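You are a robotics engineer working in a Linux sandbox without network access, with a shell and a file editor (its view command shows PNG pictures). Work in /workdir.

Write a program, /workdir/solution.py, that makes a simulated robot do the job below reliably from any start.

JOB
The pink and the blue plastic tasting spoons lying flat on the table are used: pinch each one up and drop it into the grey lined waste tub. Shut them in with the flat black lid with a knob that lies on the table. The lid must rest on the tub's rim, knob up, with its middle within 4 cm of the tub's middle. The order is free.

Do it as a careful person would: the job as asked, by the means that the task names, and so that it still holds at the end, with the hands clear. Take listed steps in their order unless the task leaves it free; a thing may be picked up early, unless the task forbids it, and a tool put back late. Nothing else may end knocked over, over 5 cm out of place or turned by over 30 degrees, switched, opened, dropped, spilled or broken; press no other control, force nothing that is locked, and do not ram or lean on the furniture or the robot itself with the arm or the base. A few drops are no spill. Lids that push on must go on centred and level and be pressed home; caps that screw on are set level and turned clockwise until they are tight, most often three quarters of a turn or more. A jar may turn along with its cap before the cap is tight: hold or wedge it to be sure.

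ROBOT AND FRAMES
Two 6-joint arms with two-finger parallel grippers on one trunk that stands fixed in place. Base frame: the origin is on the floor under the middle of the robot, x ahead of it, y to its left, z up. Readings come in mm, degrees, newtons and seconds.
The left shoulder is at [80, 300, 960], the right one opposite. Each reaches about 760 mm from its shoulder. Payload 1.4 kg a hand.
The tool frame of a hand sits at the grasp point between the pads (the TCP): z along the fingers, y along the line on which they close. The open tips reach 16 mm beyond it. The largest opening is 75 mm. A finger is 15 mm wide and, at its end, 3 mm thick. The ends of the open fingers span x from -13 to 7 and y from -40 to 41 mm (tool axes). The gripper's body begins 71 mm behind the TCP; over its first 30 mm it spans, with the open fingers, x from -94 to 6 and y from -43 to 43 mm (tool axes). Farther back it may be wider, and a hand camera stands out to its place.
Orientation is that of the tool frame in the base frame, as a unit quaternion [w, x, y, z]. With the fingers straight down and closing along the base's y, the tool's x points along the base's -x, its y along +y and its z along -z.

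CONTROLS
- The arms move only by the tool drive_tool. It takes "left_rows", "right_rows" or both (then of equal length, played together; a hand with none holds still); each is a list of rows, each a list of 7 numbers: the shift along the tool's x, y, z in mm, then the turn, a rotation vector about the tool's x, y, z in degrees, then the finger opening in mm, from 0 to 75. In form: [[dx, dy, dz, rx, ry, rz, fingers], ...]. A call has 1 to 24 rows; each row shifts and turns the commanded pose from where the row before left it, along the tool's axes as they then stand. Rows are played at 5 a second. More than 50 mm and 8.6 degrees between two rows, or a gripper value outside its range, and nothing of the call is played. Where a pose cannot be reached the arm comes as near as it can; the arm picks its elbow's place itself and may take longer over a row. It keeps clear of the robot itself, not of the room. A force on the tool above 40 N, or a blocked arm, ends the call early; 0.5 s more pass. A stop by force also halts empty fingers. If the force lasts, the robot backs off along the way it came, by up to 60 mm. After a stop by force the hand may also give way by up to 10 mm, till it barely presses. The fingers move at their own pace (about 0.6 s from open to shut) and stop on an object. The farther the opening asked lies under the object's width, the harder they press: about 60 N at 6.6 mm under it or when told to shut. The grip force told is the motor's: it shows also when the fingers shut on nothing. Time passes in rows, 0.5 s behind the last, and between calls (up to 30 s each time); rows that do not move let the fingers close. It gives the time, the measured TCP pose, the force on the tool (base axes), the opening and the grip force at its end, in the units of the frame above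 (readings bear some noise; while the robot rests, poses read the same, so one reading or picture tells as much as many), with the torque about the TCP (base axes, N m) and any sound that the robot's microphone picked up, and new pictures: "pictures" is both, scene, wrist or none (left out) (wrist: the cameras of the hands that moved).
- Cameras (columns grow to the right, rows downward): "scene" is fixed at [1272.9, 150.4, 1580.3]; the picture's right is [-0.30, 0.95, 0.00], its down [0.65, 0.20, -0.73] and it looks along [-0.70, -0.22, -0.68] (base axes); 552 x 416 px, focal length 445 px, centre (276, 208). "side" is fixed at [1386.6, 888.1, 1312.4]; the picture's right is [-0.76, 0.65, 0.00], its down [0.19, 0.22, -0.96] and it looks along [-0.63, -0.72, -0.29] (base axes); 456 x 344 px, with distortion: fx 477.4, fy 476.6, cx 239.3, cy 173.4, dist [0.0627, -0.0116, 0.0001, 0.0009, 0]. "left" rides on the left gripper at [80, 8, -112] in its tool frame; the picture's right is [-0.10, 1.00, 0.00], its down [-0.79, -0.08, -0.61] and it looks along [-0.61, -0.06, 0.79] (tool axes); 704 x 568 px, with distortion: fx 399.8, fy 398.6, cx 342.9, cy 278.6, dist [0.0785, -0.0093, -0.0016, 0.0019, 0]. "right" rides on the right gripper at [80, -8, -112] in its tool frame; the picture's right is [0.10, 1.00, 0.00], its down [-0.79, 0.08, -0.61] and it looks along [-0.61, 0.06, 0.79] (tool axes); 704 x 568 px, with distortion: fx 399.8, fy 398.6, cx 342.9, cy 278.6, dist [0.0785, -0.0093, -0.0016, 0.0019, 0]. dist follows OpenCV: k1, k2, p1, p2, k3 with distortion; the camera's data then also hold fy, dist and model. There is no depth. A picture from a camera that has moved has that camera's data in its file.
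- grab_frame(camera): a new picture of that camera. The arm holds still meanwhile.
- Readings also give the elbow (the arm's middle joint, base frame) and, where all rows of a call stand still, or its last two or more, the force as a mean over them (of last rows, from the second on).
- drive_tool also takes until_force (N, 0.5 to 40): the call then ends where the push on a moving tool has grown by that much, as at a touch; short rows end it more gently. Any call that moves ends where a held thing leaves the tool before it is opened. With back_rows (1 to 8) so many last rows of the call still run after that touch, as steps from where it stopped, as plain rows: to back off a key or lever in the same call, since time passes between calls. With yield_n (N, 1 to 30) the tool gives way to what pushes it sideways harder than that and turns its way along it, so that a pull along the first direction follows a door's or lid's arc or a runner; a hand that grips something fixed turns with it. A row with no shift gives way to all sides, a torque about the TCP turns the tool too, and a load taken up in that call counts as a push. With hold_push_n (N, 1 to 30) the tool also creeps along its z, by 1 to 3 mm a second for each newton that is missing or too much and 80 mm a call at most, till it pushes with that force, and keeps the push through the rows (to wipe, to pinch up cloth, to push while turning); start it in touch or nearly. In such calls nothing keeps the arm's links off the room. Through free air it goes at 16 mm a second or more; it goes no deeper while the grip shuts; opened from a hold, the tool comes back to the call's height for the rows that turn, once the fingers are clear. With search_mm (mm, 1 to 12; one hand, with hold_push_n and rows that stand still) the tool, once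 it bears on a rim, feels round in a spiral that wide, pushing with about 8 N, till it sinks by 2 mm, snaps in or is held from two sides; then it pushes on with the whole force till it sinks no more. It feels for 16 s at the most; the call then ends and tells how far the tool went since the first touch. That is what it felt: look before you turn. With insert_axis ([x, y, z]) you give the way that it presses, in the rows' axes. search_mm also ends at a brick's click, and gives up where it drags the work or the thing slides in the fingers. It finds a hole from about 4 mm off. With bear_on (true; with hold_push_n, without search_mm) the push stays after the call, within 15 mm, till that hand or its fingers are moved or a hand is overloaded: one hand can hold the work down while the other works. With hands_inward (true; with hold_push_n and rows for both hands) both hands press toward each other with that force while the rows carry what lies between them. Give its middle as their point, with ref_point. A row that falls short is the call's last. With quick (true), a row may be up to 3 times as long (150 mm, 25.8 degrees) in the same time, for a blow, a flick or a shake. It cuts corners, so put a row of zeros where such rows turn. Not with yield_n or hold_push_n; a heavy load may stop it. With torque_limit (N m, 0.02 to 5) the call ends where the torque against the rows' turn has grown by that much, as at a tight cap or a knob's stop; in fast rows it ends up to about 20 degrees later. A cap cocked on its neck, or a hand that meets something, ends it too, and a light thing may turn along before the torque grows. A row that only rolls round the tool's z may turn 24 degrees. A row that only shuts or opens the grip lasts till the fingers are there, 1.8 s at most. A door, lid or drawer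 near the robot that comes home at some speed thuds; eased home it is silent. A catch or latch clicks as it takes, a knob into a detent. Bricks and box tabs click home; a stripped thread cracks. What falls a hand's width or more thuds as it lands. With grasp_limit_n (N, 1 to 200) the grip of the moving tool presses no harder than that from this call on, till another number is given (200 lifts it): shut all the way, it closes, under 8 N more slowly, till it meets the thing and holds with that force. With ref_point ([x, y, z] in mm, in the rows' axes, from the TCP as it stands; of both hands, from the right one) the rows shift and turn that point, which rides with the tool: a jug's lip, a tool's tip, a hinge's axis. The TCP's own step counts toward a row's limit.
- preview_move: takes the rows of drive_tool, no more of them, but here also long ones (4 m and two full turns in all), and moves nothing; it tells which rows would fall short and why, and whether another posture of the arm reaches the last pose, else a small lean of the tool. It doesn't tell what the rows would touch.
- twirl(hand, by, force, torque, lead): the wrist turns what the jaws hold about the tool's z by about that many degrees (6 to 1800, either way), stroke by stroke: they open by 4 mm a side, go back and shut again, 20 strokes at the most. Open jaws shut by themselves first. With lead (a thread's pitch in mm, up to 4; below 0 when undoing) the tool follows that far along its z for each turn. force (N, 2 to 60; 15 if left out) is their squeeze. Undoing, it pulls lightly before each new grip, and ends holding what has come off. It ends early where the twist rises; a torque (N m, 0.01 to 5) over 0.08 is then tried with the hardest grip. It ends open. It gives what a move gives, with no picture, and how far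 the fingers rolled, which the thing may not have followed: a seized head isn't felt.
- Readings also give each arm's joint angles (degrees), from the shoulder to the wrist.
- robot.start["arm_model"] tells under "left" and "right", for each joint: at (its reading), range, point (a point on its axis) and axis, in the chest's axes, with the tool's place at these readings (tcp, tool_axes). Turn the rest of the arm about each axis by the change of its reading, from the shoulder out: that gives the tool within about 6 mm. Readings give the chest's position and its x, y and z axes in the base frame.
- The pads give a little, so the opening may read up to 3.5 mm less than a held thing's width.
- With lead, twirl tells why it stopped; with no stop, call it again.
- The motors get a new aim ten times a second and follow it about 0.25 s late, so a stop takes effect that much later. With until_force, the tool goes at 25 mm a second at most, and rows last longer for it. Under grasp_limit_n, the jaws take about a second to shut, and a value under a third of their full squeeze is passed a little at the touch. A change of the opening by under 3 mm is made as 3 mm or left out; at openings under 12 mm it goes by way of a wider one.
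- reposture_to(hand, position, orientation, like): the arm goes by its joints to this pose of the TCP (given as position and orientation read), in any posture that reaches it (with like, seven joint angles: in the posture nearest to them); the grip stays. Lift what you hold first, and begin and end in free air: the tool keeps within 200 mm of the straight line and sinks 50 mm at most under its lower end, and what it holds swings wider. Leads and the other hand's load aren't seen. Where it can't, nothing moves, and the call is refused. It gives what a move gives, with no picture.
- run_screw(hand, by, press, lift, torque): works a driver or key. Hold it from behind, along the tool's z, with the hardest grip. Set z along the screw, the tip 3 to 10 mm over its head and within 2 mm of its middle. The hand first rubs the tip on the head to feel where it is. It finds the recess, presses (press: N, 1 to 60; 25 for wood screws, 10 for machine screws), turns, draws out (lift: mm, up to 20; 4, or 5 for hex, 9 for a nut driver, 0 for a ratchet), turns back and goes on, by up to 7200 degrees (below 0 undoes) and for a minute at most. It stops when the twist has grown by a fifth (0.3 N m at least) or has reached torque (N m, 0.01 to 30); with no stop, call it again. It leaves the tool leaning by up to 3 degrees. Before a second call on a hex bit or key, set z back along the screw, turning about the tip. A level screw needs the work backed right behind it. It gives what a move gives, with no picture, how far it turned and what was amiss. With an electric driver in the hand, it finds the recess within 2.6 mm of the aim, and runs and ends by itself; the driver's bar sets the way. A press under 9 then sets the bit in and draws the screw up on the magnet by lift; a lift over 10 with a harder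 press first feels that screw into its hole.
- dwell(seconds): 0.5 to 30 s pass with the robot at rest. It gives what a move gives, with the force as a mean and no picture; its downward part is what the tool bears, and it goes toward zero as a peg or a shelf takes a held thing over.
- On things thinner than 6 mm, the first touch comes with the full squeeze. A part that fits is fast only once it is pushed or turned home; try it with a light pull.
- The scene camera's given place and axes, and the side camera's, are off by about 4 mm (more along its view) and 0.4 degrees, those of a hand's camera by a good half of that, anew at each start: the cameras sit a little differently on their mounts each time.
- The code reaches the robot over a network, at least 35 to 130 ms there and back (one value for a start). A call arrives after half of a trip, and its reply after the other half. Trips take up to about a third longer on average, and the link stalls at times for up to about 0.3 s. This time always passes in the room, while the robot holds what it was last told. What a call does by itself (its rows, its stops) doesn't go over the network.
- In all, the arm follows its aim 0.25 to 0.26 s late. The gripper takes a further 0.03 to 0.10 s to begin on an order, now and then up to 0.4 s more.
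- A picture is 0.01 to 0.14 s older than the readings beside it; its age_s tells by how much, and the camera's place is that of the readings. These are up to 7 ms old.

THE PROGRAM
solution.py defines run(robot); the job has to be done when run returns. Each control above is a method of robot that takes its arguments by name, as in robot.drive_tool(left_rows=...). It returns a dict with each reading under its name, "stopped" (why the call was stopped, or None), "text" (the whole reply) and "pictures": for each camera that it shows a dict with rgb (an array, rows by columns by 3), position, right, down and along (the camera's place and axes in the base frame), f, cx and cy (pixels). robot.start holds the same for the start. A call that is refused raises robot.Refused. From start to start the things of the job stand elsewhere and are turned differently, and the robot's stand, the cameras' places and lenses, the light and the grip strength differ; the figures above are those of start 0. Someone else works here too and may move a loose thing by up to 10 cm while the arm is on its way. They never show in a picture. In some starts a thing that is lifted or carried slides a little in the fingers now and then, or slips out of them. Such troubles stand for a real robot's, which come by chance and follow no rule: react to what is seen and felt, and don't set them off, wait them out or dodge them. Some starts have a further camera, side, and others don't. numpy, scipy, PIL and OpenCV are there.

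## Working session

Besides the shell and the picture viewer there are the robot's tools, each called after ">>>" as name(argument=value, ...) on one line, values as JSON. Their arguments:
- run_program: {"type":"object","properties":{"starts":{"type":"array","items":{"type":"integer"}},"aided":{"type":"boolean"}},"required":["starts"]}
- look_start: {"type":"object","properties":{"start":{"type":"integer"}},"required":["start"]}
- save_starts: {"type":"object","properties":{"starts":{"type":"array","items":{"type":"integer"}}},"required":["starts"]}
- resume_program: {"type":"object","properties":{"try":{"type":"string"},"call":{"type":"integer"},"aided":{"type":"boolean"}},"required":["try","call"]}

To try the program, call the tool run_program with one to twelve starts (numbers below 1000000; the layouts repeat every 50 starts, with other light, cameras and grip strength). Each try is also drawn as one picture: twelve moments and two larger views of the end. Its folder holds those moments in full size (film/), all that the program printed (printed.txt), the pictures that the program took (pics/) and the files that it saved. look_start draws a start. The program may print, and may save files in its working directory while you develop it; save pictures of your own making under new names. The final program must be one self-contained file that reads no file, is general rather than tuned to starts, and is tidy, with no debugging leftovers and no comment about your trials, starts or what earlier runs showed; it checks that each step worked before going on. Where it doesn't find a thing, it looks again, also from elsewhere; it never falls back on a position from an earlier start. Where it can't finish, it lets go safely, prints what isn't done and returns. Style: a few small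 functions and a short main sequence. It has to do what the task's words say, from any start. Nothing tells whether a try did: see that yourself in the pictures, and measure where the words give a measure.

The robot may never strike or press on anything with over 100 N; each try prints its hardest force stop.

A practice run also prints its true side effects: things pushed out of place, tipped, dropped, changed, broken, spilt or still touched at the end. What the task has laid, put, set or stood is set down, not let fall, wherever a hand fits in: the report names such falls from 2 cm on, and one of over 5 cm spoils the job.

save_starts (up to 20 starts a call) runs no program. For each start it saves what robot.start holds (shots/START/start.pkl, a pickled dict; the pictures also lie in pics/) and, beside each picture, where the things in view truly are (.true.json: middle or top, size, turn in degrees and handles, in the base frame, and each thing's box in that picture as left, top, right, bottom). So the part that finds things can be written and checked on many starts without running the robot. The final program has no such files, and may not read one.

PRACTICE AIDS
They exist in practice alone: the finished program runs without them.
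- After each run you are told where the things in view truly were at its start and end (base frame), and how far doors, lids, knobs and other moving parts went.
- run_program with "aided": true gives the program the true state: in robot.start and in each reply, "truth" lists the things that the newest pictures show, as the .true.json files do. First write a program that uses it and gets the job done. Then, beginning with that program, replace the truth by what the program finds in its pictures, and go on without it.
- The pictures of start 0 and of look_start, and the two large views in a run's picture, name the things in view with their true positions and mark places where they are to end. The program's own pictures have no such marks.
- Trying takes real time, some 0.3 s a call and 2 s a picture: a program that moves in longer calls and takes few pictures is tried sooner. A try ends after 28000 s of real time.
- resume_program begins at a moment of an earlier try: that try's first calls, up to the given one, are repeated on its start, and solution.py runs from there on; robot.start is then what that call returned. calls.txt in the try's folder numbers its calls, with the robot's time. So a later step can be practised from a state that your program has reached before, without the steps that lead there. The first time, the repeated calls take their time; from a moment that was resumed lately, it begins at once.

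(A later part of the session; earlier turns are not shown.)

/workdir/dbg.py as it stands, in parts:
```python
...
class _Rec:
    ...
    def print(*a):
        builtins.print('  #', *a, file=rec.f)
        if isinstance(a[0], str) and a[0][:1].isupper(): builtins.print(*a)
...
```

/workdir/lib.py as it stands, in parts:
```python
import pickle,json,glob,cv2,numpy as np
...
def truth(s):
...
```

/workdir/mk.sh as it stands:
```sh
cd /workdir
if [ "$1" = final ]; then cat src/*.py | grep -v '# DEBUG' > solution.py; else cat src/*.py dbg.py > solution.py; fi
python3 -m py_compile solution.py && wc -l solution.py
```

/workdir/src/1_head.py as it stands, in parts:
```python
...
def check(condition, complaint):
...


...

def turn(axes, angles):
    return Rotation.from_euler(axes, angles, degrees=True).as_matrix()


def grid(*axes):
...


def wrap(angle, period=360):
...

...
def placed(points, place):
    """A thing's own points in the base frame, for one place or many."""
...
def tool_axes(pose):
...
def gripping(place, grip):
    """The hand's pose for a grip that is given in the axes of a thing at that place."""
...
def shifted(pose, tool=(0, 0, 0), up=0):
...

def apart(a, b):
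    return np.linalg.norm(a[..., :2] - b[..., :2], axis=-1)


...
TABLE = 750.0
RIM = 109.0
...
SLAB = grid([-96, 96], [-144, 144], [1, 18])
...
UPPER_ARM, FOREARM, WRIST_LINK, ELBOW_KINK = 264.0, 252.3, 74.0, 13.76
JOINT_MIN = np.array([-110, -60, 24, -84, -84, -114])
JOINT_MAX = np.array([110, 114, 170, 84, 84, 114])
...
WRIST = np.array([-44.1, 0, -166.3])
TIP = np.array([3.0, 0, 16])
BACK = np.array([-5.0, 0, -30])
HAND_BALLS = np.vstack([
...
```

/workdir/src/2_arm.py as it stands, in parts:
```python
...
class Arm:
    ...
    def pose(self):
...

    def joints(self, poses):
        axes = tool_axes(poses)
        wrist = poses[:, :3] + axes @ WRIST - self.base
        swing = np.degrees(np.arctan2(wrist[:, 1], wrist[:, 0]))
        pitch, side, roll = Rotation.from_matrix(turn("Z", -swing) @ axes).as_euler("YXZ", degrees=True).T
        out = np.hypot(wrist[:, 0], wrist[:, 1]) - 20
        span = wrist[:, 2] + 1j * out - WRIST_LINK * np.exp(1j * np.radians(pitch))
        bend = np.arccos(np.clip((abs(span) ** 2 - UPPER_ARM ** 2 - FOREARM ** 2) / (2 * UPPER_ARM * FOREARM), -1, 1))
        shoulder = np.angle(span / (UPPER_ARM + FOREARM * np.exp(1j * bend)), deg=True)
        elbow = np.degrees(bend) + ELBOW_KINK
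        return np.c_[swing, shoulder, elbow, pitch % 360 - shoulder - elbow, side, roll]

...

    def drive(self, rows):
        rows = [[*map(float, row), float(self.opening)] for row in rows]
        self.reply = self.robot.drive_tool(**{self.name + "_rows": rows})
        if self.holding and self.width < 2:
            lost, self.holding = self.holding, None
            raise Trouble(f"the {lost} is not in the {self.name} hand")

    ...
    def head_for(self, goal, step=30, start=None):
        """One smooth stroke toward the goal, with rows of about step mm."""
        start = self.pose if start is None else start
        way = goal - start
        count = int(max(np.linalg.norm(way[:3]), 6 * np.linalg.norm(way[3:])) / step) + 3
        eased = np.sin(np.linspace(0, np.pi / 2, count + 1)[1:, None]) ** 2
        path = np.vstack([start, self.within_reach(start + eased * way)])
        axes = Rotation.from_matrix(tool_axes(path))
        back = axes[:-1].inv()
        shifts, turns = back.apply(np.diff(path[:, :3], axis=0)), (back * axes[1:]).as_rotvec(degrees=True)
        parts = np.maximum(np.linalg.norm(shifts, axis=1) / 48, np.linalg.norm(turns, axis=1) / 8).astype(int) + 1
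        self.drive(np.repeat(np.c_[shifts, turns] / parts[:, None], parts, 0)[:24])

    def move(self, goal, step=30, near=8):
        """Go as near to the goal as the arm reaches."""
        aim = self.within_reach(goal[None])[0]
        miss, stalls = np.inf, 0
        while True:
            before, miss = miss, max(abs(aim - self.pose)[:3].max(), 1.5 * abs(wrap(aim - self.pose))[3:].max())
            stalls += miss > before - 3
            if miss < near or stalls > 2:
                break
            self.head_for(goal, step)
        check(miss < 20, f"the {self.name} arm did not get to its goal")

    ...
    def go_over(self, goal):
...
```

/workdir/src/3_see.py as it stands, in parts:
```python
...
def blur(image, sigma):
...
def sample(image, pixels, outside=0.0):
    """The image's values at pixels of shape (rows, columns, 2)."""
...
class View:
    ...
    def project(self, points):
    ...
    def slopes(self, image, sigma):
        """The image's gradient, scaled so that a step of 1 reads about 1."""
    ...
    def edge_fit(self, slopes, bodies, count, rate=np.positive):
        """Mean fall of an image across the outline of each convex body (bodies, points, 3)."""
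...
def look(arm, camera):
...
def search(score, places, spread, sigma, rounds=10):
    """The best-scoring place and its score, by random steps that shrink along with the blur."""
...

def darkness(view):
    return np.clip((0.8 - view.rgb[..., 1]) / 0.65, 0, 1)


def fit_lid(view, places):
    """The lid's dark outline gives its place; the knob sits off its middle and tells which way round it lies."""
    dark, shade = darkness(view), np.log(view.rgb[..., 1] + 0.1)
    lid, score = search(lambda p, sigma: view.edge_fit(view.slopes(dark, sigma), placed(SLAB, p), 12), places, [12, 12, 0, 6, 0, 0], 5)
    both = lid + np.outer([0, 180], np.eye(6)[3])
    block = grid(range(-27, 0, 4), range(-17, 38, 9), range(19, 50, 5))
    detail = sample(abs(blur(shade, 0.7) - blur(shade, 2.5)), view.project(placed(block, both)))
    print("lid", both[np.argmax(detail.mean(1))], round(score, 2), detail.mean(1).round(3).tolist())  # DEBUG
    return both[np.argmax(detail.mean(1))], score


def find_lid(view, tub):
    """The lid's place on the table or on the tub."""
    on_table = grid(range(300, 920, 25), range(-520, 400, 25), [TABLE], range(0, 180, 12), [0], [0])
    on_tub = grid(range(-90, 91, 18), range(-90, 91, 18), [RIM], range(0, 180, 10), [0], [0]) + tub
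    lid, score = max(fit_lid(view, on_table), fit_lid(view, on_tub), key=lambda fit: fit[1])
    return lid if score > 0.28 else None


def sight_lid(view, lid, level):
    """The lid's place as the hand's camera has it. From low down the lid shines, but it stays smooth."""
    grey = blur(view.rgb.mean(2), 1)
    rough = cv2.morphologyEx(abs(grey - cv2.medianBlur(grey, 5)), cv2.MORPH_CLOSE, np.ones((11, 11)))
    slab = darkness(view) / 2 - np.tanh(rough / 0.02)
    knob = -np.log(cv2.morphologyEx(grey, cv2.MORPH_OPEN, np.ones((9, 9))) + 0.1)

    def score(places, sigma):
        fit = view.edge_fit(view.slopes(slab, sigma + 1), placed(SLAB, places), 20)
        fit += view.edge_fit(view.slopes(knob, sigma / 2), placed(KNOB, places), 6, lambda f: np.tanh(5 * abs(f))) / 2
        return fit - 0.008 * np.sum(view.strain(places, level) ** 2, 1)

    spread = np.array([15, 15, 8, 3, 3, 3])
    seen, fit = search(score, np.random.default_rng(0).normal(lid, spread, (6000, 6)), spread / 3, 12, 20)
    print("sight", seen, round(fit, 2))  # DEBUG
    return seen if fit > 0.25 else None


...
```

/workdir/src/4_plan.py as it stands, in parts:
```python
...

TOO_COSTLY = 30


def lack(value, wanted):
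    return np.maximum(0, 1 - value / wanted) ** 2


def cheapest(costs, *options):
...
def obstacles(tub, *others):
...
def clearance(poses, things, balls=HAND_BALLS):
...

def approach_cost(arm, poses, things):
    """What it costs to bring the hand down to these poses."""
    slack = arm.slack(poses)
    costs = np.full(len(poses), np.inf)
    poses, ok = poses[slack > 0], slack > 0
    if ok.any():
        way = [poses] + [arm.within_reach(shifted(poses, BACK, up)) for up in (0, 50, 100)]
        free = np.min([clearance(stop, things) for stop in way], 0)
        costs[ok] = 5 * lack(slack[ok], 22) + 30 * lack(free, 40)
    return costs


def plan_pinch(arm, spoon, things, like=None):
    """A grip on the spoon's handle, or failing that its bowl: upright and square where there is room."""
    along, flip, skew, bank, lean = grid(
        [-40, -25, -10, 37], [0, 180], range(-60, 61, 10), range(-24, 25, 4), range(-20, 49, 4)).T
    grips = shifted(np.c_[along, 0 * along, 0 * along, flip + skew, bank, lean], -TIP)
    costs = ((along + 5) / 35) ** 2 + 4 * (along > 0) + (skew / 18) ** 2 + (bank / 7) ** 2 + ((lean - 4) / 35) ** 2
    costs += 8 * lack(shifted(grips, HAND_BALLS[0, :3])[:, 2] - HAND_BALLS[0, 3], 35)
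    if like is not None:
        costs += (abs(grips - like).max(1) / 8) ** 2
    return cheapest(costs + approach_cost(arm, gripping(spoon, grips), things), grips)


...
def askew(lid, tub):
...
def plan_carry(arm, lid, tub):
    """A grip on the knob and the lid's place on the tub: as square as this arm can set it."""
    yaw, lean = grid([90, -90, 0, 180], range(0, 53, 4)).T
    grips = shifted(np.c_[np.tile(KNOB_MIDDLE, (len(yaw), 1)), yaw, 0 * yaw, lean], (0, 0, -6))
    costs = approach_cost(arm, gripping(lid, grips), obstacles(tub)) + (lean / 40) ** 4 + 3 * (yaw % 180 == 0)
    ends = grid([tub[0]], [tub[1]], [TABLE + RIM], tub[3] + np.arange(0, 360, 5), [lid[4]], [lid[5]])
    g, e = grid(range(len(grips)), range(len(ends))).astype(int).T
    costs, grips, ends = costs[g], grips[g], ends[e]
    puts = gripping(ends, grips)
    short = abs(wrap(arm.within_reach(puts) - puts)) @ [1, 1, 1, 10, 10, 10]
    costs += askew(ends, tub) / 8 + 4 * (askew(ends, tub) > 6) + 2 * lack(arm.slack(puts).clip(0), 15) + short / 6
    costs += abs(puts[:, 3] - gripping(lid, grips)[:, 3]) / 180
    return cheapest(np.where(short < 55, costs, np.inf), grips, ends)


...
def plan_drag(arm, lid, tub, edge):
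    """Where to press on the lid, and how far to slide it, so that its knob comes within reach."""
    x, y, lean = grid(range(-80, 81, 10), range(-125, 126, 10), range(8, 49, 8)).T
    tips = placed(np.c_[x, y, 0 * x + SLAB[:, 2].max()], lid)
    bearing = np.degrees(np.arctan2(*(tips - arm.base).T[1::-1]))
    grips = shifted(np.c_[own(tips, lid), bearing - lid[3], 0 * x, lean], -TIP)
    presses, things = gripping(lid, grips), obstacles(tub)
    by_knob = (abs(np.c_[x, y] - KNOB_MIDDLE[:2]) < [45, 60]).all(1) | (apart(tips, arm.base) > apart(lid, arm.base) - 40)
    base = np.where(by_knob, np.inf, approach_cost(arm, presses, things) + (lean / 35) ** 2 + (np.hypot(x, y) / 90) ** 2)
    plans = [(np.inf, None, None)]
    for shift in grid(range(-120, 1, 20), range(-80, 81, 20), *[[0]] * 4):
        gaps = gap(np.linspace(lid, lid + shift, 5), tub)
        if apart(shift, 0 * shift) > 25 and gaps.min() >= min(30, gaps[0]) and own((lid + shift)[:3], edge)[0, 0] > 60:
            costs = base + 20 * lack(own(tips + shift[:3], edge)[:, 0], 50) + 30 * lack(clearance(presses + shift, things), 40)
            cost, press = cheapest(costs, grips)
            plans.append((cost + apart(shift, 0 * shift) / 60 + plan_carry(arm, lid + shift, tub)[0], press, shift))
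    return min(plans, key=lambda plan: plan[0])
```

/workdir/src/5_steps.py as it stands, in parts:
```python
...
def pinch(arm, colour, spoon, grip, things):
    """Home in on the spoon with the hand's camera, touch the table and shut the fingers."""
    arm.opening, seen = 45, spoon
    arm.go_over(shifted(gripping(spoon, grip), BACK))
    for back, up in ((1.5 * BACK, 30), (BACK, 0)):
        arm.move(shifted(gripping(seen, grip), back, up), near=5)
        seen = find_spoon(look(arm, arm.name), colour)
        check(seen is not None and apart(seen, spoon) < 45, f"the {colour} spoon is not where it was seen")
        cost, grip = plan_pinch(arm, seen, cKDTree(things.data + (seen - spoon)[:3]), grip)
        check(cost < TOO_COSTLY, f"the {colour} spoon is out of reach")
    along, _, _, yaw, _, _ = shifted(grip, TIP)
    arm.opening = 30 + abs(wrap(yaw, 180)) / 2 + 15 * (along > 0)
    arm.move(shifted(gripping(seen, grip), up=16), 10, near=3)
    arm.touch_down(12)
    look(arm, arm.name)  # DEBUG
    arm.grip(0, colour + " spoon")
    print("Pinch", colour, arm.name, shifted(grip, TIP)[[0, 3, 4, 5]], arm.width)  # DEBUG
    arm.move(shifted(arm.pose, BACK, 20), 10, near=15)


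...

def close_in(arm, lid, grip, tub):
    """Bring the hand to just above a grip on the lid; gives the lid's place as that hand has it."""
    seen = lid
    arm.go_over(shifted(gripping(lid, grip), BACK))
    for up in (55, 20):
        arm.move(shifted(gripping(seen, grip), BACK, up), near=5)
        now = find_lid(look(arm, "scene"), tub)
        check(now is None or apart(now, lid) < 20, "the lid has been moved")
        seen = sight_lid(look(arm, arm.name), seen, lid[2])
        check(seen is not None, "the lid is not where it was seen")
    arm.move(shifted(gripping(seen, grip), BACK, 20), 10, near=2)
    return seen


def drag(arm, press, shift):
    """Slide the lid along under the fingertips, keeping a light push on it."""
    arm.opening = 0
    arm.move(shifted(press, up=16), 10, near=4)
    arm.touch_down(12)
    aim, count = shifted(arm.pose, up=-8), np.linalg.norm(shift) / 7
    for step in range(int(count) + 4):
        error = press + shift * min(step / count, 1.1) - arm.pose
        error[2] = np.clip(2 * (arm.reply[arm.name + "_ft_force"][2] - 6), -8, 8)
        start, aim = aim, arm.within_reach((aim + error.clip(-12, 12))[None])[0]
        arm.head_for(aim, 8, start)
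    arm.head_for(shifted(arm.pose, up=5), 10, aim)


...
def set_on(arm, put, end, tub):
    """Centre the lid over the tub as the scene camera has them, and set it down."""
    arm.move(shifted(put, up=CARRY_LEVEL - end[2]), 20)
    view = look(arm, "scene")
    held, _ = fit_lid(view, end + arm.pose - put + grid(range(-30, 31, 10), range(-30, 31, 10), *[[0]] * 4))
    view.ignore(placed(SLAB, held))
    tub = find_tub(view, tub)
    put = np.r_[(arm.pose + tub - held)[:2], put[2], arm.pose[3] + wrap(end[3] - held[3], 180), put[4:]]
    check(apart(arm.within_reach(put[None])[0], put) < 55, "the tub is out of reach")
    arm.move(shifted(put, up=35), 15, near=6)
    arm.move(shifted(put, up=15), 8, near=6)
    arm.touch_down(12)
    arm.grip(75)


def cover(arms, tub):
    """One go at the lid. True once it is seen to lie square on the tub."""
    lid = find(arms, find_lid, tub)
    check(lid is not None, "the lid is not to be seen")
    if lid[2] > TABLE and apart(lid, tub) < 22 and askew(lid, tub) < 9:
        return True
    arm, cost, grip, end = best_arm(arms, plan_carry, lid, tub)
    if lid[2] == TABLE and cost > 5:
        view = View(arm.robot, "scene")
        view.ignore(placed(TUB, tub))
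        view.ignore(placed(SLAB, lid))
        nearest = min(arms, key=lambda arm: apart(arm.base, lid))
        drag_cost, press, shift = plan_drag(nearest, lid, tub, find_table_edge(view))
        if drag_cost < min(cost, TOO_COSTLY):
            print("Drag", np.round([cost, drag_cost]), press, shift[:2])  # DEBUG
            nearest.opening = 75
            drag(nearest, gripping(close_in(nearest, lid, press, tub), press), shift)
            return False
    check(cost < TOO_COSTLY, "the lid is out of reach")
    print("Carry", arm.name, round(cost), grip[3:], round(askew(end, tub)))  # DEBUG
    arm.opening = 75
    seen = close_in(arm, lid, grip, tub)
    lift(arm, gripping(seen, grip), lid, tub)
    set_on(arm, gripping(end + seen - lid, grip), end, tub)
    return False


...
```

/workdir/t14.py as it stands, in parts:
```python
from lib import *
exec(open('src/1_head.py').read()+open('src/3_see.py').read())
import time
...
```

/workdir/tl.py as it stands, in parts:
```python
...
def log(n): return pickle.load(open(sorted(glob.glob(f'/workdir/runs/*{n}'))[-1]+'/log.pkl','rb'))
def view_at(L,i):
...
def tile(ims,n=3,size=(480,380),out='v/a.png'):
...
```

View /workdir/v/a.png

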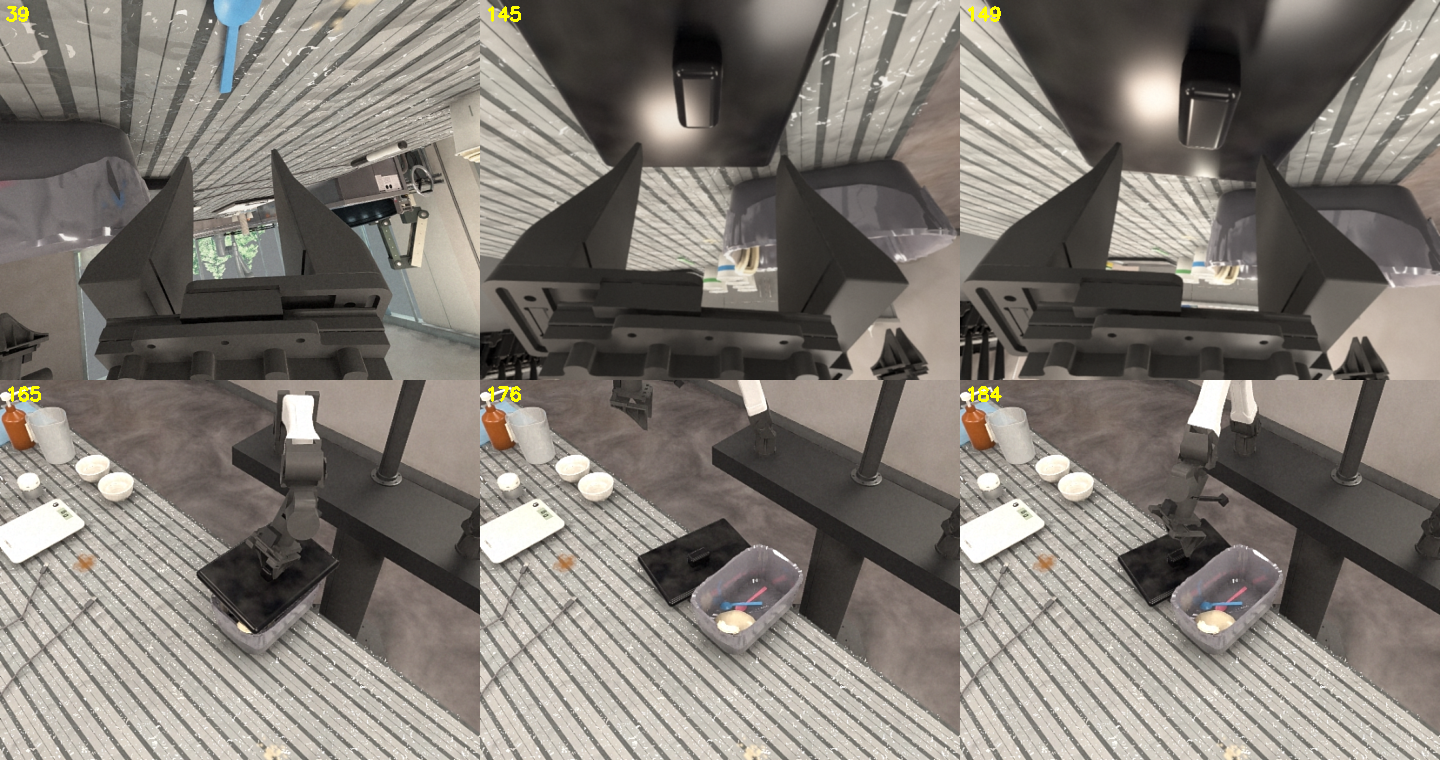

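```bash
cd /workdir && python3 - <<'E'
s=open('src/2_arm.py').read()
i=s.index('    def joints(');j=s.index('    def drive(')
s=s[:i]+'''    def slack(self, poses, pull=0):
        """Degrees left to the nearest joint limit, with the hand drawn toward the shoulder by pull."""
        axes = tool_axes(poses)
        wrist = poses[:, :3] + axes @ WRIST - self.base
        swing = np.degrees(np.arctan2(wrist[:, 1], wrist[:, 0]))
        pitch, side, roll = Rotation.from_matrix(turn("Z", -swing) @ axes).as_euler("YXZ", degrees=True).T
        out = np.hypot(wrist[:, 0], wrist[:, 1]) - 20 - pull
        span = wrist[:, 2] + 1j * out - WRIST_LINK * np.exp(1j * np.radians(pitch))
        bend = np.arccos(np.clip((abs(span) ** 2 - UPPER_ARM ** 2 - FOREARM ** 2) / (2 * UPPER_ARM * FOREARM), -1, 1))
        shoulder = np.angle(span / (UPPER_ARM + FOREARM * np.exp(1j * bend)), deg=True)
        elbow = np.degrees(bend) + ELBOW_KINK
        joints = np.stack(np.broadcast_arrays(swing, shoulder, elbow, pitch % 360 - shoulder - elbow, side, roll), -1)
        return np.minimum(joints - JOINT_MIN, JOINT_MAX - joints).min(-1)

    def within_reach(self, poses, slack=1):
        """The poses, drawn in or pushed out on their level as far as needed."""
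        flat, pulls = poses.reshape(-1, 6), np.r_[np.arange(0, 17, 0.5) ** 2, -10, -25, -50]
        pull = pulls[np.argmax(np.minimum(self.slack(flat, pulls[:, None]), slack), 0)]
        outward = (shifted(flat, WRIST) - np.r_[self.base, 0, 0, 0]) * LEVEL
        return (flat - outward * (pull / np.linalg.norm(outward, axis=1))[:, None]).reshape(poses.shape)

    def arc(self, start, goal, shares):
        """Poses on the way round the shoulder, at these shares of it."""
        path = start + np.multiply.outer(shares, goal - start)
        first, last = ((pose[..., :2] - self.base[:2]) @ [1, 1j] for pose in (start, goal))
        flat = first * np.exp(np.multiply.outer(shares, np.log(last / first)))
        path[..., :2] = self.base[:2] + np.stack([flat.real, flat.imag], -1)
        return path

'''+s[j:]
s=s.replace("count + 1)[1:, None]) ** 2","count + 1)[1:]) ** 2").replace("self.within_reach(start + eased * way)","self.within_reach(self.arc(start, goal, eased))")
s=s.replace("aim = self.within_reach(goal[None])[0]","aim = self.within_reach(goal, 1 if near < 8 else 8)").replace("self.head_for(goal, step)","self.head_for(aim, step)")
open('src/2_arm.py','w').write(s)
s=open('src/1_head.py').read()
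s=s.replace("BACK = np.array([-5.0, 0, -30])","BACK = np.array([0, 0, -32.0])").replace('''def turn(''','''LEVEL = np.array([1, 1, 0, 0, 0, 0])


def turn(''')
open('src/1_head.py','w').write(s)
s=open('src/4_plan.py').read()
i=s.index('def approach_cost');j=s.index('def plan_pinch')
s=s[:i]+'''def approach_cost(arm, poses, things, stops):
    """What it costs to bring the hand down to these poses by way of the stops."""
    slack = arm.slack(poses)
    costs = np.where(slack > 0, 5 * lack(slack, 22), np.inf)
    if slack.max() > 0:
        poses = poses[slack > 0]
        way = [poses] + [shifted(poses, back * BACK, up) for back, up in stops]
        way += [shifted(way[1], up=up) for up in (40, 80)]
        costs[slack > 0] += 30 * lack(np.min([clearance(arm.within_reach(stop), things) for stop in way], 0), 40)
    return costs


'''+s[j:]
s=s.replace("TOO_COSTLY = 30\n","""TOO_COSTLY = 30

# Where the hand stops to look on its way down: (so many times BACK, so many mm up).
SPOON_STOPS = [(2, 0), (1, 0)]
LID_STOPS = [(1, 55), (1, 20)]
""")
s=s.replace("""    return cheapest(costs + approach_cost(arm, gripping(spoon, grips), things), grips)""","""    poses = gripping(spoon, grips)
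    fair = np.argsort(costs + 99 * (arm.slack(poses) < 0))[:3000]
    return cheapest(costs[fair] + approach_cost(arm, poses[fair], things, SPOON_STOPS), grips[fair])""")
s=s.replace("obstacles(tub)) + (lean / 40)","obstacles(tub), LID_STOPS) + (lean / 40)").replace("approach_cost(arm, presses, things)","approach_cost(arm, presses, things, LID_STOPS)")
s=s.replace("""    short = abs(wrap(arm.within_reach(puts) - puts)) @ [1, 1, 1, 10, 10, 10]
    costs += askew(ends, tub) / 8 + 4 * (askew(ends, tub) > 6) + 2 * lack(arm.slack(puts).clip(0), 15) + short / 6
""","""    reached, above = arm.within_reach(puts), arm.within_reach(shifted(puts, up=50), 8)
    short = np.where(arm.slack(reached) > 0, apart(reached, puts), np.inf)
    costs += askew(ends, tub) / 8 + 4 * (askew(ends, tub) > 6) + 2 * lack(arm.slack(reached), 15)
    costs += short / 8 + apart(above, puts) / 15
""")
open('src/4_plan.py','w').write(s)
s=open('src/3_see.py').read()
i=s.index('def darkness(');j=s.index('def sight_lid')
s=s[:i]+'''def darkness(view):
    return np.clip((0.8 - view.rgb[..., 1]) / 0.65, 0, 1)


def lid_score(view):
    """The lid is darker than all that lies round it."""
    dark = -np.log(view.rgb.mean(2).clip(0, 0.8) + 0.15)
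    return lambda places, sigma: view.edge_fit(view.slopes(dark, sigma), placed(SLAB, places), 12, lambda f: np.tanh(1.5 * f))


def fit_lid(view, places):
    """The outline gives the lid's place; the knob sits off its middle and tells which way round it lies."""
    lid, score = search(lid_score(view), places, [12, 12, 0, 6, 0, 0], 5)
    both = lid + np.outer([0, 180], np.eye(6)[3])
    shade = np.log(view.rgb[..., 1] + 0.1)
    block = grid(range(-27, 0, 4), range(-17, 38, 9), range(19, 50, 5))
    detail = sample(abs(blur(shade, 0.7) - blur(shade, 2.5)), view.project(placed(block, both)))
    print("lid", both[np.argmax(detail.mean(1))], round(score, 2), 100 * detail.mean(1))  # DEBUG
    return both[np.argmax(detail.mean(1))], score


def find_lid(view, tub):
    """The lid's place on the table or on the tub."""
    on_table = grid(range(300, 920, 25), range(-520, 400, 25), [TABLE], range(0, 180, 12), [0], [0])
    on_tub = grid(range(-90, 91, 18), range(-90, 91, 18), [RIM], range(0, 180, 10), [0], [0]) + tub
    lid, score = max(fit_lid(view, on_table), fit_lid(view, on_tub), key=lambda fit: fit[1])
    return lid if score > 0.3 else None


'''+s[j:]
open('src/3_see.py','w').write(s)
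s=open('src/5_steps.py').read()
s=s.replace('''    arm.go_over(shifted(gripping(spoon, grip), BACK))
    for back, up in ((1.5 * BACK, 30), (BACK, 0)):
        arm.move(shifted(gripping(seen, grip), back, up), near=5)''','''    arm.go_over(shifted(gripping(spoon, grip), 2 * BACK))
    for back, up in SPOON_STOPS:
        arm.move(shifted(gripping(seen, grip), back * BACK, up), near=5)''')
s=s.replace('''    for up in (55, 20):
        arm.move(shifted(gripping(seen, grip), BACK, up), near=5)
        now = find_lid(look(arm, "scene"), tub)
        check(now is None or apart(now, lid) < 20, "the lid has been moved")
''','''    for back, up in LID_STOPS:
        arm.move(shifted(gripping(seen, grip), back * BACK, up), near=5)
        view = look(arm, "scene")
        _, best = fit_lid(view, around(lid, 110))
        print("still", lid_score(view)(lid[None], 1) * 100)  # DEBUG
        check(lid_score(view)(lid[None], 1)[0] > 0.7 * best, "the lid has been moved")
''').replace("end + arm.pose - put + grid(range(-30, 31, 10), range(-30, 31, 10), *[[0]] * 4)","around(end + (arm.pose - put) * [1, 1, 1, 1, 0, 0], 30)")
s=s.replace("arm.within_reach((aim + error.clip(-12, 12))[None])[0]","arm.within_reach(aim + error.clip(-12, 12))").replace("arm.within_reach(put[None])[0]","arm.within_reach(put)")
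s=s.replace("def close_in(arm, lid, grip, tub)","def close_in(arm, lid, grip)").replace("lid, press, tub)","lid, press)").replace("close_in(arm, lid, grip, tub)","close_in(arm, lid, grip)")
open('src/5_steps.py','w').write(s)
s=open('src/1_head.py').read()
s=s.replace('''def apart(''','''def around(place, distance):
    steps = np.linspace(-distance, distance, 11)
    return place + grid(steps, steps, [0], [-12, 0, 12], [0], [0])


def apart(''')
open('src/1_head.py','w').write(s)
E
sh mk.sh; python3 t18.py | cut -d' ' -f1,4-
```

```text
818 solution.py
0 45.] in147 gap125 | drag inf>8 [-80. -40.] l40 | r 5 W l40 a5 s0 6s
1  0.] in143 gap29 | r 0 n l20 a0 s0 0s
2  0.] in190 gap89 | r 0 n l20 a0 s0 0s
3  0.] in139 gap56 | r 1 n l32 a0 s0 0s
4 45.] in175 gap157 | r 2 n l44 a0 s0 0s
5 45.] in166 gap118 | r 1 n l40 a0 s0 0s
6 45.] in114 gap115 | r 1 n l36 a0 s0 0s
7 45.] in243 gap20 | drag inf>15 [-60. -80.] l32 | drag 12>3 [-20. -40.] l24 | r 1 n l32 a0 s0 3s
8 45.] in178 gap79 | r 1 n l40 a0 s0 0s
9 45.] in248 gap62 | drag inf>5 [-100.  -80.] l40 | r 1 n l32 a0 s0 4s
10  0.] in204 gap29 | r 1 n l32 a0 s0 0s
11 45.] in190 gap56 | drag 14>3 [-20. -40.] l24 | r 1 n l36 a0 s0 3s
12 45.] in224 gap79 | drag inf>12 [-100.  -40.] l40 | r 8 n l52 a0 s16 5s
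13 45.] in199 gap57 | r 13 W l52 a15 s0 | r 0 n l32 a0 s0 4s
14 45.] in199 gap46 | drag inf>5 [-80. -60.] l40 | r 1 n l40 a0 s0 3s
15 45.] in208 gap65 | drag inf>8 [-120.  -80.] l40 | r 3 n l40 a0 s0 4s
16 45.] in180 gap42 | r 1 n l40 a0 s0 0s
17 45.] in180 gap95 | r 13 W l52 a15 s0 | r 1 n l36 a0 s0 6s
18  0.] in139 gap49 | r 0 n l12 a0 s0 0s
19 45.] in189 gap45 | r 2 n l44 a0 s0 0s
20 42.] in127 gap57 | r 4 n l44 a0 s0 0s
21 45.] in145 gap61 | r 3 n l52 a0 s0 0s
22 45.] in205 gap52 | r 1 n l36 a0 s0 0s
23 45.] in168 gap13 | r 1 n l32 a0 s0 0s
24 48.] in131 gap143 | r 7 n l52 a0 s2 0s
25 39.] in148 gap76 | r 4 n l52 a0 s0 0s
26  0.] in216 gap104 | r 3 n l44 a0 s0 0s
27 45.] in167 gap129 | r 1 n l40 a0 s0 0s
28 45.] in169 gap80 | drag 17>5 [-60. -40.] l24 | r 3 n l48 a0 s0 5s
29 45.] in140 gap34 | drag 10>3 [-40. -60.] l24 | r 1 n l24 a0 s0 2s
```

>>> run_program(starts=[0,10,12,13], aided=true)

```text
start 0: the program ran to its end; ended at 294 s after 169 calls; force stops 0; side effects: none; picture: runs/009_start0/film.png
truly, at the start (base frame, mm): tasting spoon middle [345.0, 124.0, 752.0], turned 44.0 degrees; lined waste tub middle [507.0, -75.0, 810.0], turned 45.0 degrees; tasting spoon middle [477.0, 272.0, 752.0], turned 26.0 degrees; chocolate hopper lid middle [771.0, -293.0, 774.0], turned -23.0 degrees; blue striped paper cup middle [364.0, 350.0, 786.0], turned 105.0 degrees; pink striped paper cup middle [293.0, 421.0, 786.0], turned 55.0 degrees; tasting spoon middle [433.0, 496.0, 752.0], turned -40.0 degrees; paper cup middle [223.0, 491.0, 786.0], turned 5.0 degrees; green striped paper cup middle [301.0, 569.0, 786.0], turned -155.0 degrees; paper cup middle [156.0, 566.0, 786.0], turned -45.0 degrees; small white ice cream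 cup middle [788.0, 414.0, 804.0], turned -100.0 degrees
truly, at the end (base frame, mm): tasting spoon middle [520.0, -109.0, 756.0], turned -166.0 degrees; lined waste tub middle [507.0, -75.0, 810.0], turned 45.0 degrees; tasting spoon middle [517.0, -105.0, 761.0], turned 15.0 degrees; chocolate hopper lid middle [513.0, -73.0, 884.0], turned -42.0 degrees; green striped paper cup middle [301.0, 569.0, 786.0], turned -155.0 degrees; paper cup middle [223.0, 491.0, 786.0], turned 5.0 degrees; pink striped paper cup middle [293.0, 421.0, 786.0], turned 55.0 degrees; paper cup middle [156.0, 566.0, 786.0], turned -45.0 degrees; tasting spoon middle [433.0, 496.0, 752.0], turned -40.0 degrees; blue striped paper cup middle [364.0, 350.0, 786.0], turned 105.0 degrees
truly, parts that move: kitchen scale tare button slides from 0 (shut) to 2 (open) mm: -0 at the start, -0 to -0 on the way, -0 at the end
Trouble: the pink spoon is not where it was seen
Pinch pink left [-10. 180.   0.   4.] 6.8
Pinch blue left [-10.   0.   0.   4.] 6.5
Drag [inf  9.] [ -87.1   -8.6   32.2 -333.1   -0.    40. ] [-60. -40.]
Carry right 6 [ 0.  0. 44.] 5
Knob right 60.8 [ 9.3 -3.9 10.4 -0.   0.2  2.6]
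Trouble: the lid is not in the right hand
Carry right 4 [90.  0. 52.] 0
Knob right 28.4 [ 1.8 -0.8  2.6  0.2  0.3  0.7]
calls 170

start 10: the program ran to its end; ended at 599 s after 320 calls; force stops 0; side effects: chocolate lid is still touched; picture: runs/009_start10/film.png
truly, at the start (base frame, mm): tasting spoon middle [458.0, 166.0, 752.0], turned -26.0 degrees; lined waste tub middle [493.0, 22.0, 810.0], turned 0.0 degrees; tasting spoon middle [659.0, 195.0, 752.0], turned 108.0 degrees; chocolate hopper lid middle [584.0, -262.0, 774.0], turned -18.0 degrees; blue striped paper cup middle [705.0, 390.0, 786.0], turned 60.0 degrees; sundae bowl middle [490.0, -620.0, 773.0], turned -90.0 degrees; pink striped paper cup middle [705.0, 490.0, 786.0], turned 10.0 degrees; data lead plug middle [778.0, -315.0, 753.0], turned -165.0 degrees; paper cup middle [705.0, 590.0, 786.0], turned -40.0 degrees
truly, at the end (base frame, mm): tasting spoon middle [445.0, -1.0, 756.0], turned -1.0 degrees; lined waste tub middle [491.0, 30.0, 810.0], turned -3.0 degrees; tasting spoon middle [659.0, 194.0, 752.0], turned 108.0 degrees; chocolate hopper lid middle [484.0, 58.0, 884.0], turned -97.0 degrees; sundae bowl middle [490.0, -620.0, 773.0], turned -90.0 degrees; sundae bowl middle [490.0, -755.0, 773.0], turned -90.0 degrees
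truly, parts that move: kitchen scale tare button slides from 0 (shut) to 2 (open) mm: -0 at the start, -0 to -0 on the way, -0 at the end
Pinch pink left [-40.   0.  -8.  40.] 8.0
Trouble: the blue spoon is not in the left hand
Trouble: the blue spoon is not in the left hand
Trouble: the blue spoon is not in the left hand
Trouble: the blue spoon is not in the left hand
Trouble: the blue spoon is not in the left hand
Trouble: the blue spoon is not in the left hand
Trouble: the blue spoon is not in the left hand
Not done: blue
Carry right 1 [90.  0. 32.] 0
Knob right 31.5 [ 0.3  1.6  3.5 -0.   0.1  0.7]
Carry left 15 [ 0.  0. 52.] 5
Trouble: the lid has been moved
Carry right 1 [90.  0. 32.] 0
Knob right 31.5 [ 5.6 -1.2  3.6 -0.3  0.   1.1]
Carry left 8 [ 0.  0. 52.] 5
Trouble: the lid has been moved
Carry left 8 [ 0.  0. 52.] 5
Trouble: the lid has been moved
Carry left 8 [ 0.  0. 52.] 5
Trouble: the lid is not in the left hand
Carry left 8 [ 0.  0. 52.] 5
Trouble: the lid is not where it was seen
Not done: lid
calls 321

start 12: the program ran to its end; ended at 295 s after 174 calls; force stops 0; side effects: none; picture: runs/009_start12/film.png
truly, at the start (base frame, mm): tasting spoon middle [345.0, 156.0, 752.0], turned -177.0 degrees; lined waste tub middle [615.0, 120.0, 810.0], turned 45.0 degrees; tasting spoon middle [447.0, 285.0, 752.0], turned 123.0 degrees; chocolate hopper lid middle [774.0, -187.0, 774.0], turned -126.0 degrees; blue striped paper cup middle [329.0, 385.0, 786.0], turned 105.0 degrees; pink striped paper cup middle [258.0, 456.0, 786.0], turned 55.0 degrees; tasting spoon middle [397.0, 532.0, 752.0], turned -40.0 degrees; paper cup middle [187.0, 527.0, 786.0], turned 5.0 degrees; green striped paper cup middle [265.0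, 605.0, 786.0], turned -155.0 degrees; small white ice cream cup middle [753.0, 449.0, 804.0], turned -100.0 degrees; paper cup middle [120.0, 601.0, 786.0], turned -45.0 degrees; paper cup middle [198.0, 679.0, 786.0], turned 155.0 degrees
truly, at the end (base frame, mm): tasting spoon middle [623.0, 105.0, 756.0], turned 170.0 degrees; lined waste tub middle [615.0, 120.0, 810.0], turned 45.0 degrees; tasting spoon middle [640.0, 105.0, 760.0], turned -170.0 degrees; chocolate hopper lid middle [619.0, 119.0, 884.0], turned -51.0 degrees; green striped paper cup middle [265.0, 605.0, 786.0], turned -155.0 degrees; pink striped paper cup middle [258.0, 456.0, 786.0], turned 55.0 degrees; paper cup middle [187.0, 527.0, 786.0], turned 5.0 degrees; tasting spoon middle [397.0, 532.0, 752.0], turned -40.0 degrees; blue striped paper cup middle [329.0, 385.0, 786.0], turned 105.0 degrees; paper cup middle [198.0, 679.0, 786.0], turned 155.0 degrees; paper cup middle [120.0, 601.0, 786.0], turned -45.0 degrees; serving tray middle [357.0, 781.0, 758.0], turned -43.0 degrees
Pinch pink left [-10. 180.   0.   4.] 6.9
Pinch blue left [-10. 180.   0.   4.] 6.8
Drag [inf 14.] [  65.6  -60.7   32.2 -225.2    0.    40. ] [-100.  -40.]
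Carry right 10 [90.  0. 52.] 0
Knob right 31.7 [1.6 0.1 1.7 0.2 0.4 0.6]
Carry left 4 [90.  0. 48.] 5
Knob left 31.6 [ 0.6  1.5  3.7 -0.2  0.1  0.1]
calls 175

start 13: the program ran to its end; ended at 232 s after 133 calls; force stops 0; side effects: none; picture: runs/009_start13/film.png
truly, at the start (base frame, mm): tasting spoon middle [277.0, 64.0, 752.0], turned -95.0 degrees; lined waste tub middle [552.0, -20.0, 810.0], turned 45.0 degrees; tasting spoon middle [354.0, 261.0, 752.0], turned -160.0 degrees; chocolate hopper lid middle [756.0, -264.0, 774.0], turned -14.0 degrees; blue striped paper cup middle [329.0, 385.0, 786.0], turned 105.0 degrees; pink striped paper cup middle [258.0, 456.0, 786.0], turned 55.0 degrees; tasting spoon middle [397.0, 532.0, 752.0], turned -40.0 degrees; paper cup middle [187.0, 527.0, 786.0], turned 5.0 degrees; green striped paper cup middle [265.0, 605.0, 786.0], turned -155.0 degrees; small white ice cream cup middle [753.0, 449.0, 804.0], turned -100.0 degrees; paper cup middle [120.0, 601.0, 786.0], turned -45.0 degrees; paper cup middle [198.0, 679.0, 786.0], turned 155.0 degrees
truly, at the end (base frame, mm): tasting spoon middle [535.0, -83.0, 756.0], turned 24.0 degrees; lined waste tub middle [552.0, -20.0, 810.0], turned 45.0 degrees; tasting spoon middle [545.0, -50.0, 756.0], turned -166.0 degrees; chocolate hopper lid middle [554.0, -20.0, 884.0], turned -47.0 degrees; green striped paper cup middle [265.0, 605.0, 786.0], turned -155.0 degrees; pink striped paper cup middle [258.0, 456.0, 786.0], turned 55.0 degrees; paper cup middle [187.0, 527.0, 786.0], turned 5.0 degrees; tasting spoon middle [397.0, 532.0, 752.0], turned -40.0 degrees; paper cup middle [198.0, 679.0, 786.0], turned 155.0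 degrees; blue striped paper cup middle [329.0, 385.0, 786.0], turned 105.0 degrees; paper cup middle [120.0, 601.0, 786.0], turned -45.0 degrees; serving tray middle [357.0, 781.0, 758.0], turned -43.0 degrees
truly, parts that move: kitchen scale tare button slides from 0 (shut) to 2 (open) mm: -0 at the start, -0 to -0 on the way, -0 at the end
Pinch pink left [-10.   0.   0.   4.] 6.5
Pinch blue left [-10. 180.   0.  16.] 6.8
Carry right 12 [ 0.  0. 52.] 15
Knob right 60.2 [ 0.5 -2.2  6.1  0.1 -0.   1.1]
Carry right 0 [90.  0. 32.] 0
Knob right 31.6 [ 3.7  0.2  3.5 -0.1 -0.4  0.7]
calls 134
```

```bash
cd /workdir && f=runs/009_start10/trace.txt; n=$(grep -n "blue spoon is not in" $f | head -1 | cut -d: -f1); sed -n "$((n-17)),$((n))p" $f | cut -c1-130; echo; awk '/Knob right/{f=1} f' $f | head -34 | cut -c1-150
```

```text
  # lid [ 568.8 -181.4  859.   431.3    0.     0. ] 0.36 [ 9.5 10.5]
  # tub [485.3  18.3 750.    0.1   0.    0. ] 0.55 [0.54]
35 grab_frame scene
  # spoon blue 0.89 [657.7 192.8 750.  108.1  -0.    0. ]
36 t=62 l n=24 [609.2 228.3 969.2 -60.6   4.4  40.1] w=44.8 g=0 F=[-3.6, 0.0, 0.9] 
37 t=65 l n=8 [635.5 223.9 815.3 -61.9   4.2  40. ] w=44.8 g=0 F=[-0.6, 1.1, 2.1] 
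38 grab_frame left
  # spoon blue 0.95 [656.3 194.  736.4 108.2   1.6   3.5]
39 t=67 l n=4 [639.2 203.7 772.3 -63.4   5.9  36.3] w=44.8 g=0 F=[-6.2, 0.4, 1.2] 
40 grab_frame left
  # spoon blue 0.88 [663.1 190.7 734.  107.3  -2.7   2.5]
41 t=69 l n=5 [665.8 187.1 767.  -62.5   8.4  38.6] w=35.0 g=0 F=[3.6, 0.4, 0.4] 
42 t=70 l n=3 [660.7 186.9 762.  -62.8   7.   37.5] w=35.0 g=0 F=[-3.2, 1.1, 2.1] 
43 t=72 l n=5 [659.9 186.5 757.8 -62.8   6.9  37.6] w=35.0 g=0 F=[4.9, 0.4, 3.6] 
44 t=74 l n=4 [660.2 186.8 757.3 -62.8   6.8  37.6] w=35.0 g=0 F=[-6.0, 1.4, 5.7] 
45 grab_frame left
46 t=75 l n=3 [661.8 186.1 756.4 -62.6   7.1  37.8] w=0.0 g=41 F=[-4.0, 0.8, 3.9] 
  # Trouble: the blue spoon is not in the left hand

  # Knob right 31.5 [ 0.3  1.6  3.5 -0.   0.1  0.7]
181 t=327 r n=7 [ 579.2 -263.8  797.3   76.3   -2.9   35. ] w=31.5 g=54 F=[-3.0, 1.4, -1.4] 
182 t=329 r n=5 [ 578.1 -270.9  801.3   75.5   -2.    34.4] w=31.5 g=54 F=[-1.3, 1.1, -3.2] 
183 t=330 r n=4 [ 578.5 -276.2  806.3   74.4   -2.3   33.7] w=31.5 g=54 F=[7.4, -0.6, -4.0] 
184 t=333 r n=10 [ 563.7 -274.1  950.1   74.7   -4.2   34.2] w=31.5 g=54 F=[6.1, -0.3, -0.7] 
185 t=338 r n=24 [493.1  43.5 957.2   3.4  -3.7  35.9] w=31.5 g=53 F=[-6.8, -7.5, -5.9] 
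186 t=339 r n=3 [494.2  43.3 948.5   3.   -4.1  35.1] w=31.5 g=54 F=[-2.5, -2.2, -2.4] 
187 grab_frame scene TRUE r lid [480.0, 23.0, 930.0] -91.0 6;
  # lid [474.4  18.3 909.2 448.    0.    0. ] 0.51 [12.9 13. ]
  # tub [491.8  18.8 750.  176.1   0.    0. ] 0.24 [0.18]
188 t=342 r n=4 [505.9  43.9 935.    4.   -3.7  34.8] w=31.5 g=54 F=[5.1, 5.6, 0.4] 
189 t=343 r n=5 [505.7  45.2 908.5   4.3  -3.6  35.1] w=31.5 g=54 F=[11.3, 10.5, 2.8] 
190 t=345 r n=5 [506.4  45.5 907.1   4.6  -3.   35.2] w=31.5 g=54 F=[5.2, 6.2, 3.8] 
191 t=346 r n=4 [506.2  46.  906.6   4.7  -2.6  35.2] w=31.5 g=54 F=[4.6, 4.7, 4.2] 
192 t=348 r n=3 [508.7  45.  906.9   4.3  -3.1  36.2] w=74.9 g=0 F=[-2.0, -2.5, 0.3] 
193 t=350 r n=7 [492.2  41.9 934.8   4.7  -4.2  34.9] w=74.9 g=0 F=[0.0, -0.4, -1.8] 
194 t=352 r n=4 [488.6  46.  956.6   4.1  -3.   36.4] w=74.9 g=0 F=[4.4, 3.1, 0.1] 
195 t=357 r n=24 [ 312.1 -558.2  955.8  -45.8    0.9   10.1] w=74.9 g=0 F=[1.1, 0.9, -0.5] 
196 grab_frame scene TRUE r lid [492.0, 26.0, 884.0] -89.0 3;
  # lid [431.6 -50.5 750.  269.4   0.    0. ] 0.42 [ 5.3 10.1]
  # lid [483.7  19.1 859.  270.8   0.    0. ] 0.56 [10.1  5.4]
  # tub [768.2 230.3 750.  115.    0.    0. ] 0.17 [0.04]
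197 grab_frame scene
  # lid [431.4 -26.7 750.  270.7   0.    0. ] 0.47 [10.  10.1]
  # lid [749.5 241.  859.  360.1   0.    0. ] 0.14 [7.2 8.1]
198 grab_frame scene
  # Carry left 15 [ 0.  0. 52.] 5
199 t=367 l n=24 [470.2  99.9 959.3 -72.   -0.3  46.2] w=74.9 g=0 F=[-5.2, 1.3, -1.7] 
200 t=369 l n=6 [442.   16.5 962.8 -89.1   0.4  52.1] w=74.9 g=0 F=[-4.7, 2.7, -1.9] 
201 t=371 l n=6 [452.3   8.  884.1 -89.8   3.8  54.5] w=74.9 g=0 F=[-2.6, 1.4, 6.2] 
202 t=372 l n=3 [448.6   6.5 881.7 -90.8   3.1  55.9] w=74.9 g=0 F=[1.4, -1.2, 8.1] 
203 t=374 l n=4 [448.6   6.8 880.6 -90.6   2.8  55.7] w=74.9 g=0 F=[-3.3, 0.8, 10.2] 
204 t=375 l n=3 [448.    7.7 879.7 -90.2   2.8  55.7] w=74.9 g=0 F=[2.0, -1.8, 14.6] 
205 grab_frame scene TRUE r lid [493.0, 25.0, 884.0] -89.0 3;
```

```bash
cd /workdir && python3 - <<'E'
from tl import *
L=log('009_start10');ims=[]
for i in (40,45):
    v,a=view_at(L,i);ims.append(v.im[110:330,200:480])
for i in (187,196):
    v,a=view_at(L,i);c=v.project(np.array([490,22,850.])).astype(int);ims.append(v.im[c[1]-100:c[1]+100,c[0]-126:c[0]+126])
for r,p in (('009_start0',[507,-75,850.]),('009_start12',[615,120,850.]),('009_start13',[552,-20,850.]),('005_start21',[600,0,850.])):
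    L=log(r);i=max(i for i,l in enumerate(L) if l[1].get('camera')=='scene');v,a=view_at(L,i);c=v.project(np.array(p)).astype(int);ims.append(v.im[c[1]-100:c[1]+100,c[0]-126:c[0]+126])
tile(ims,4,(390,310))
E
```

```text
(no output)
```

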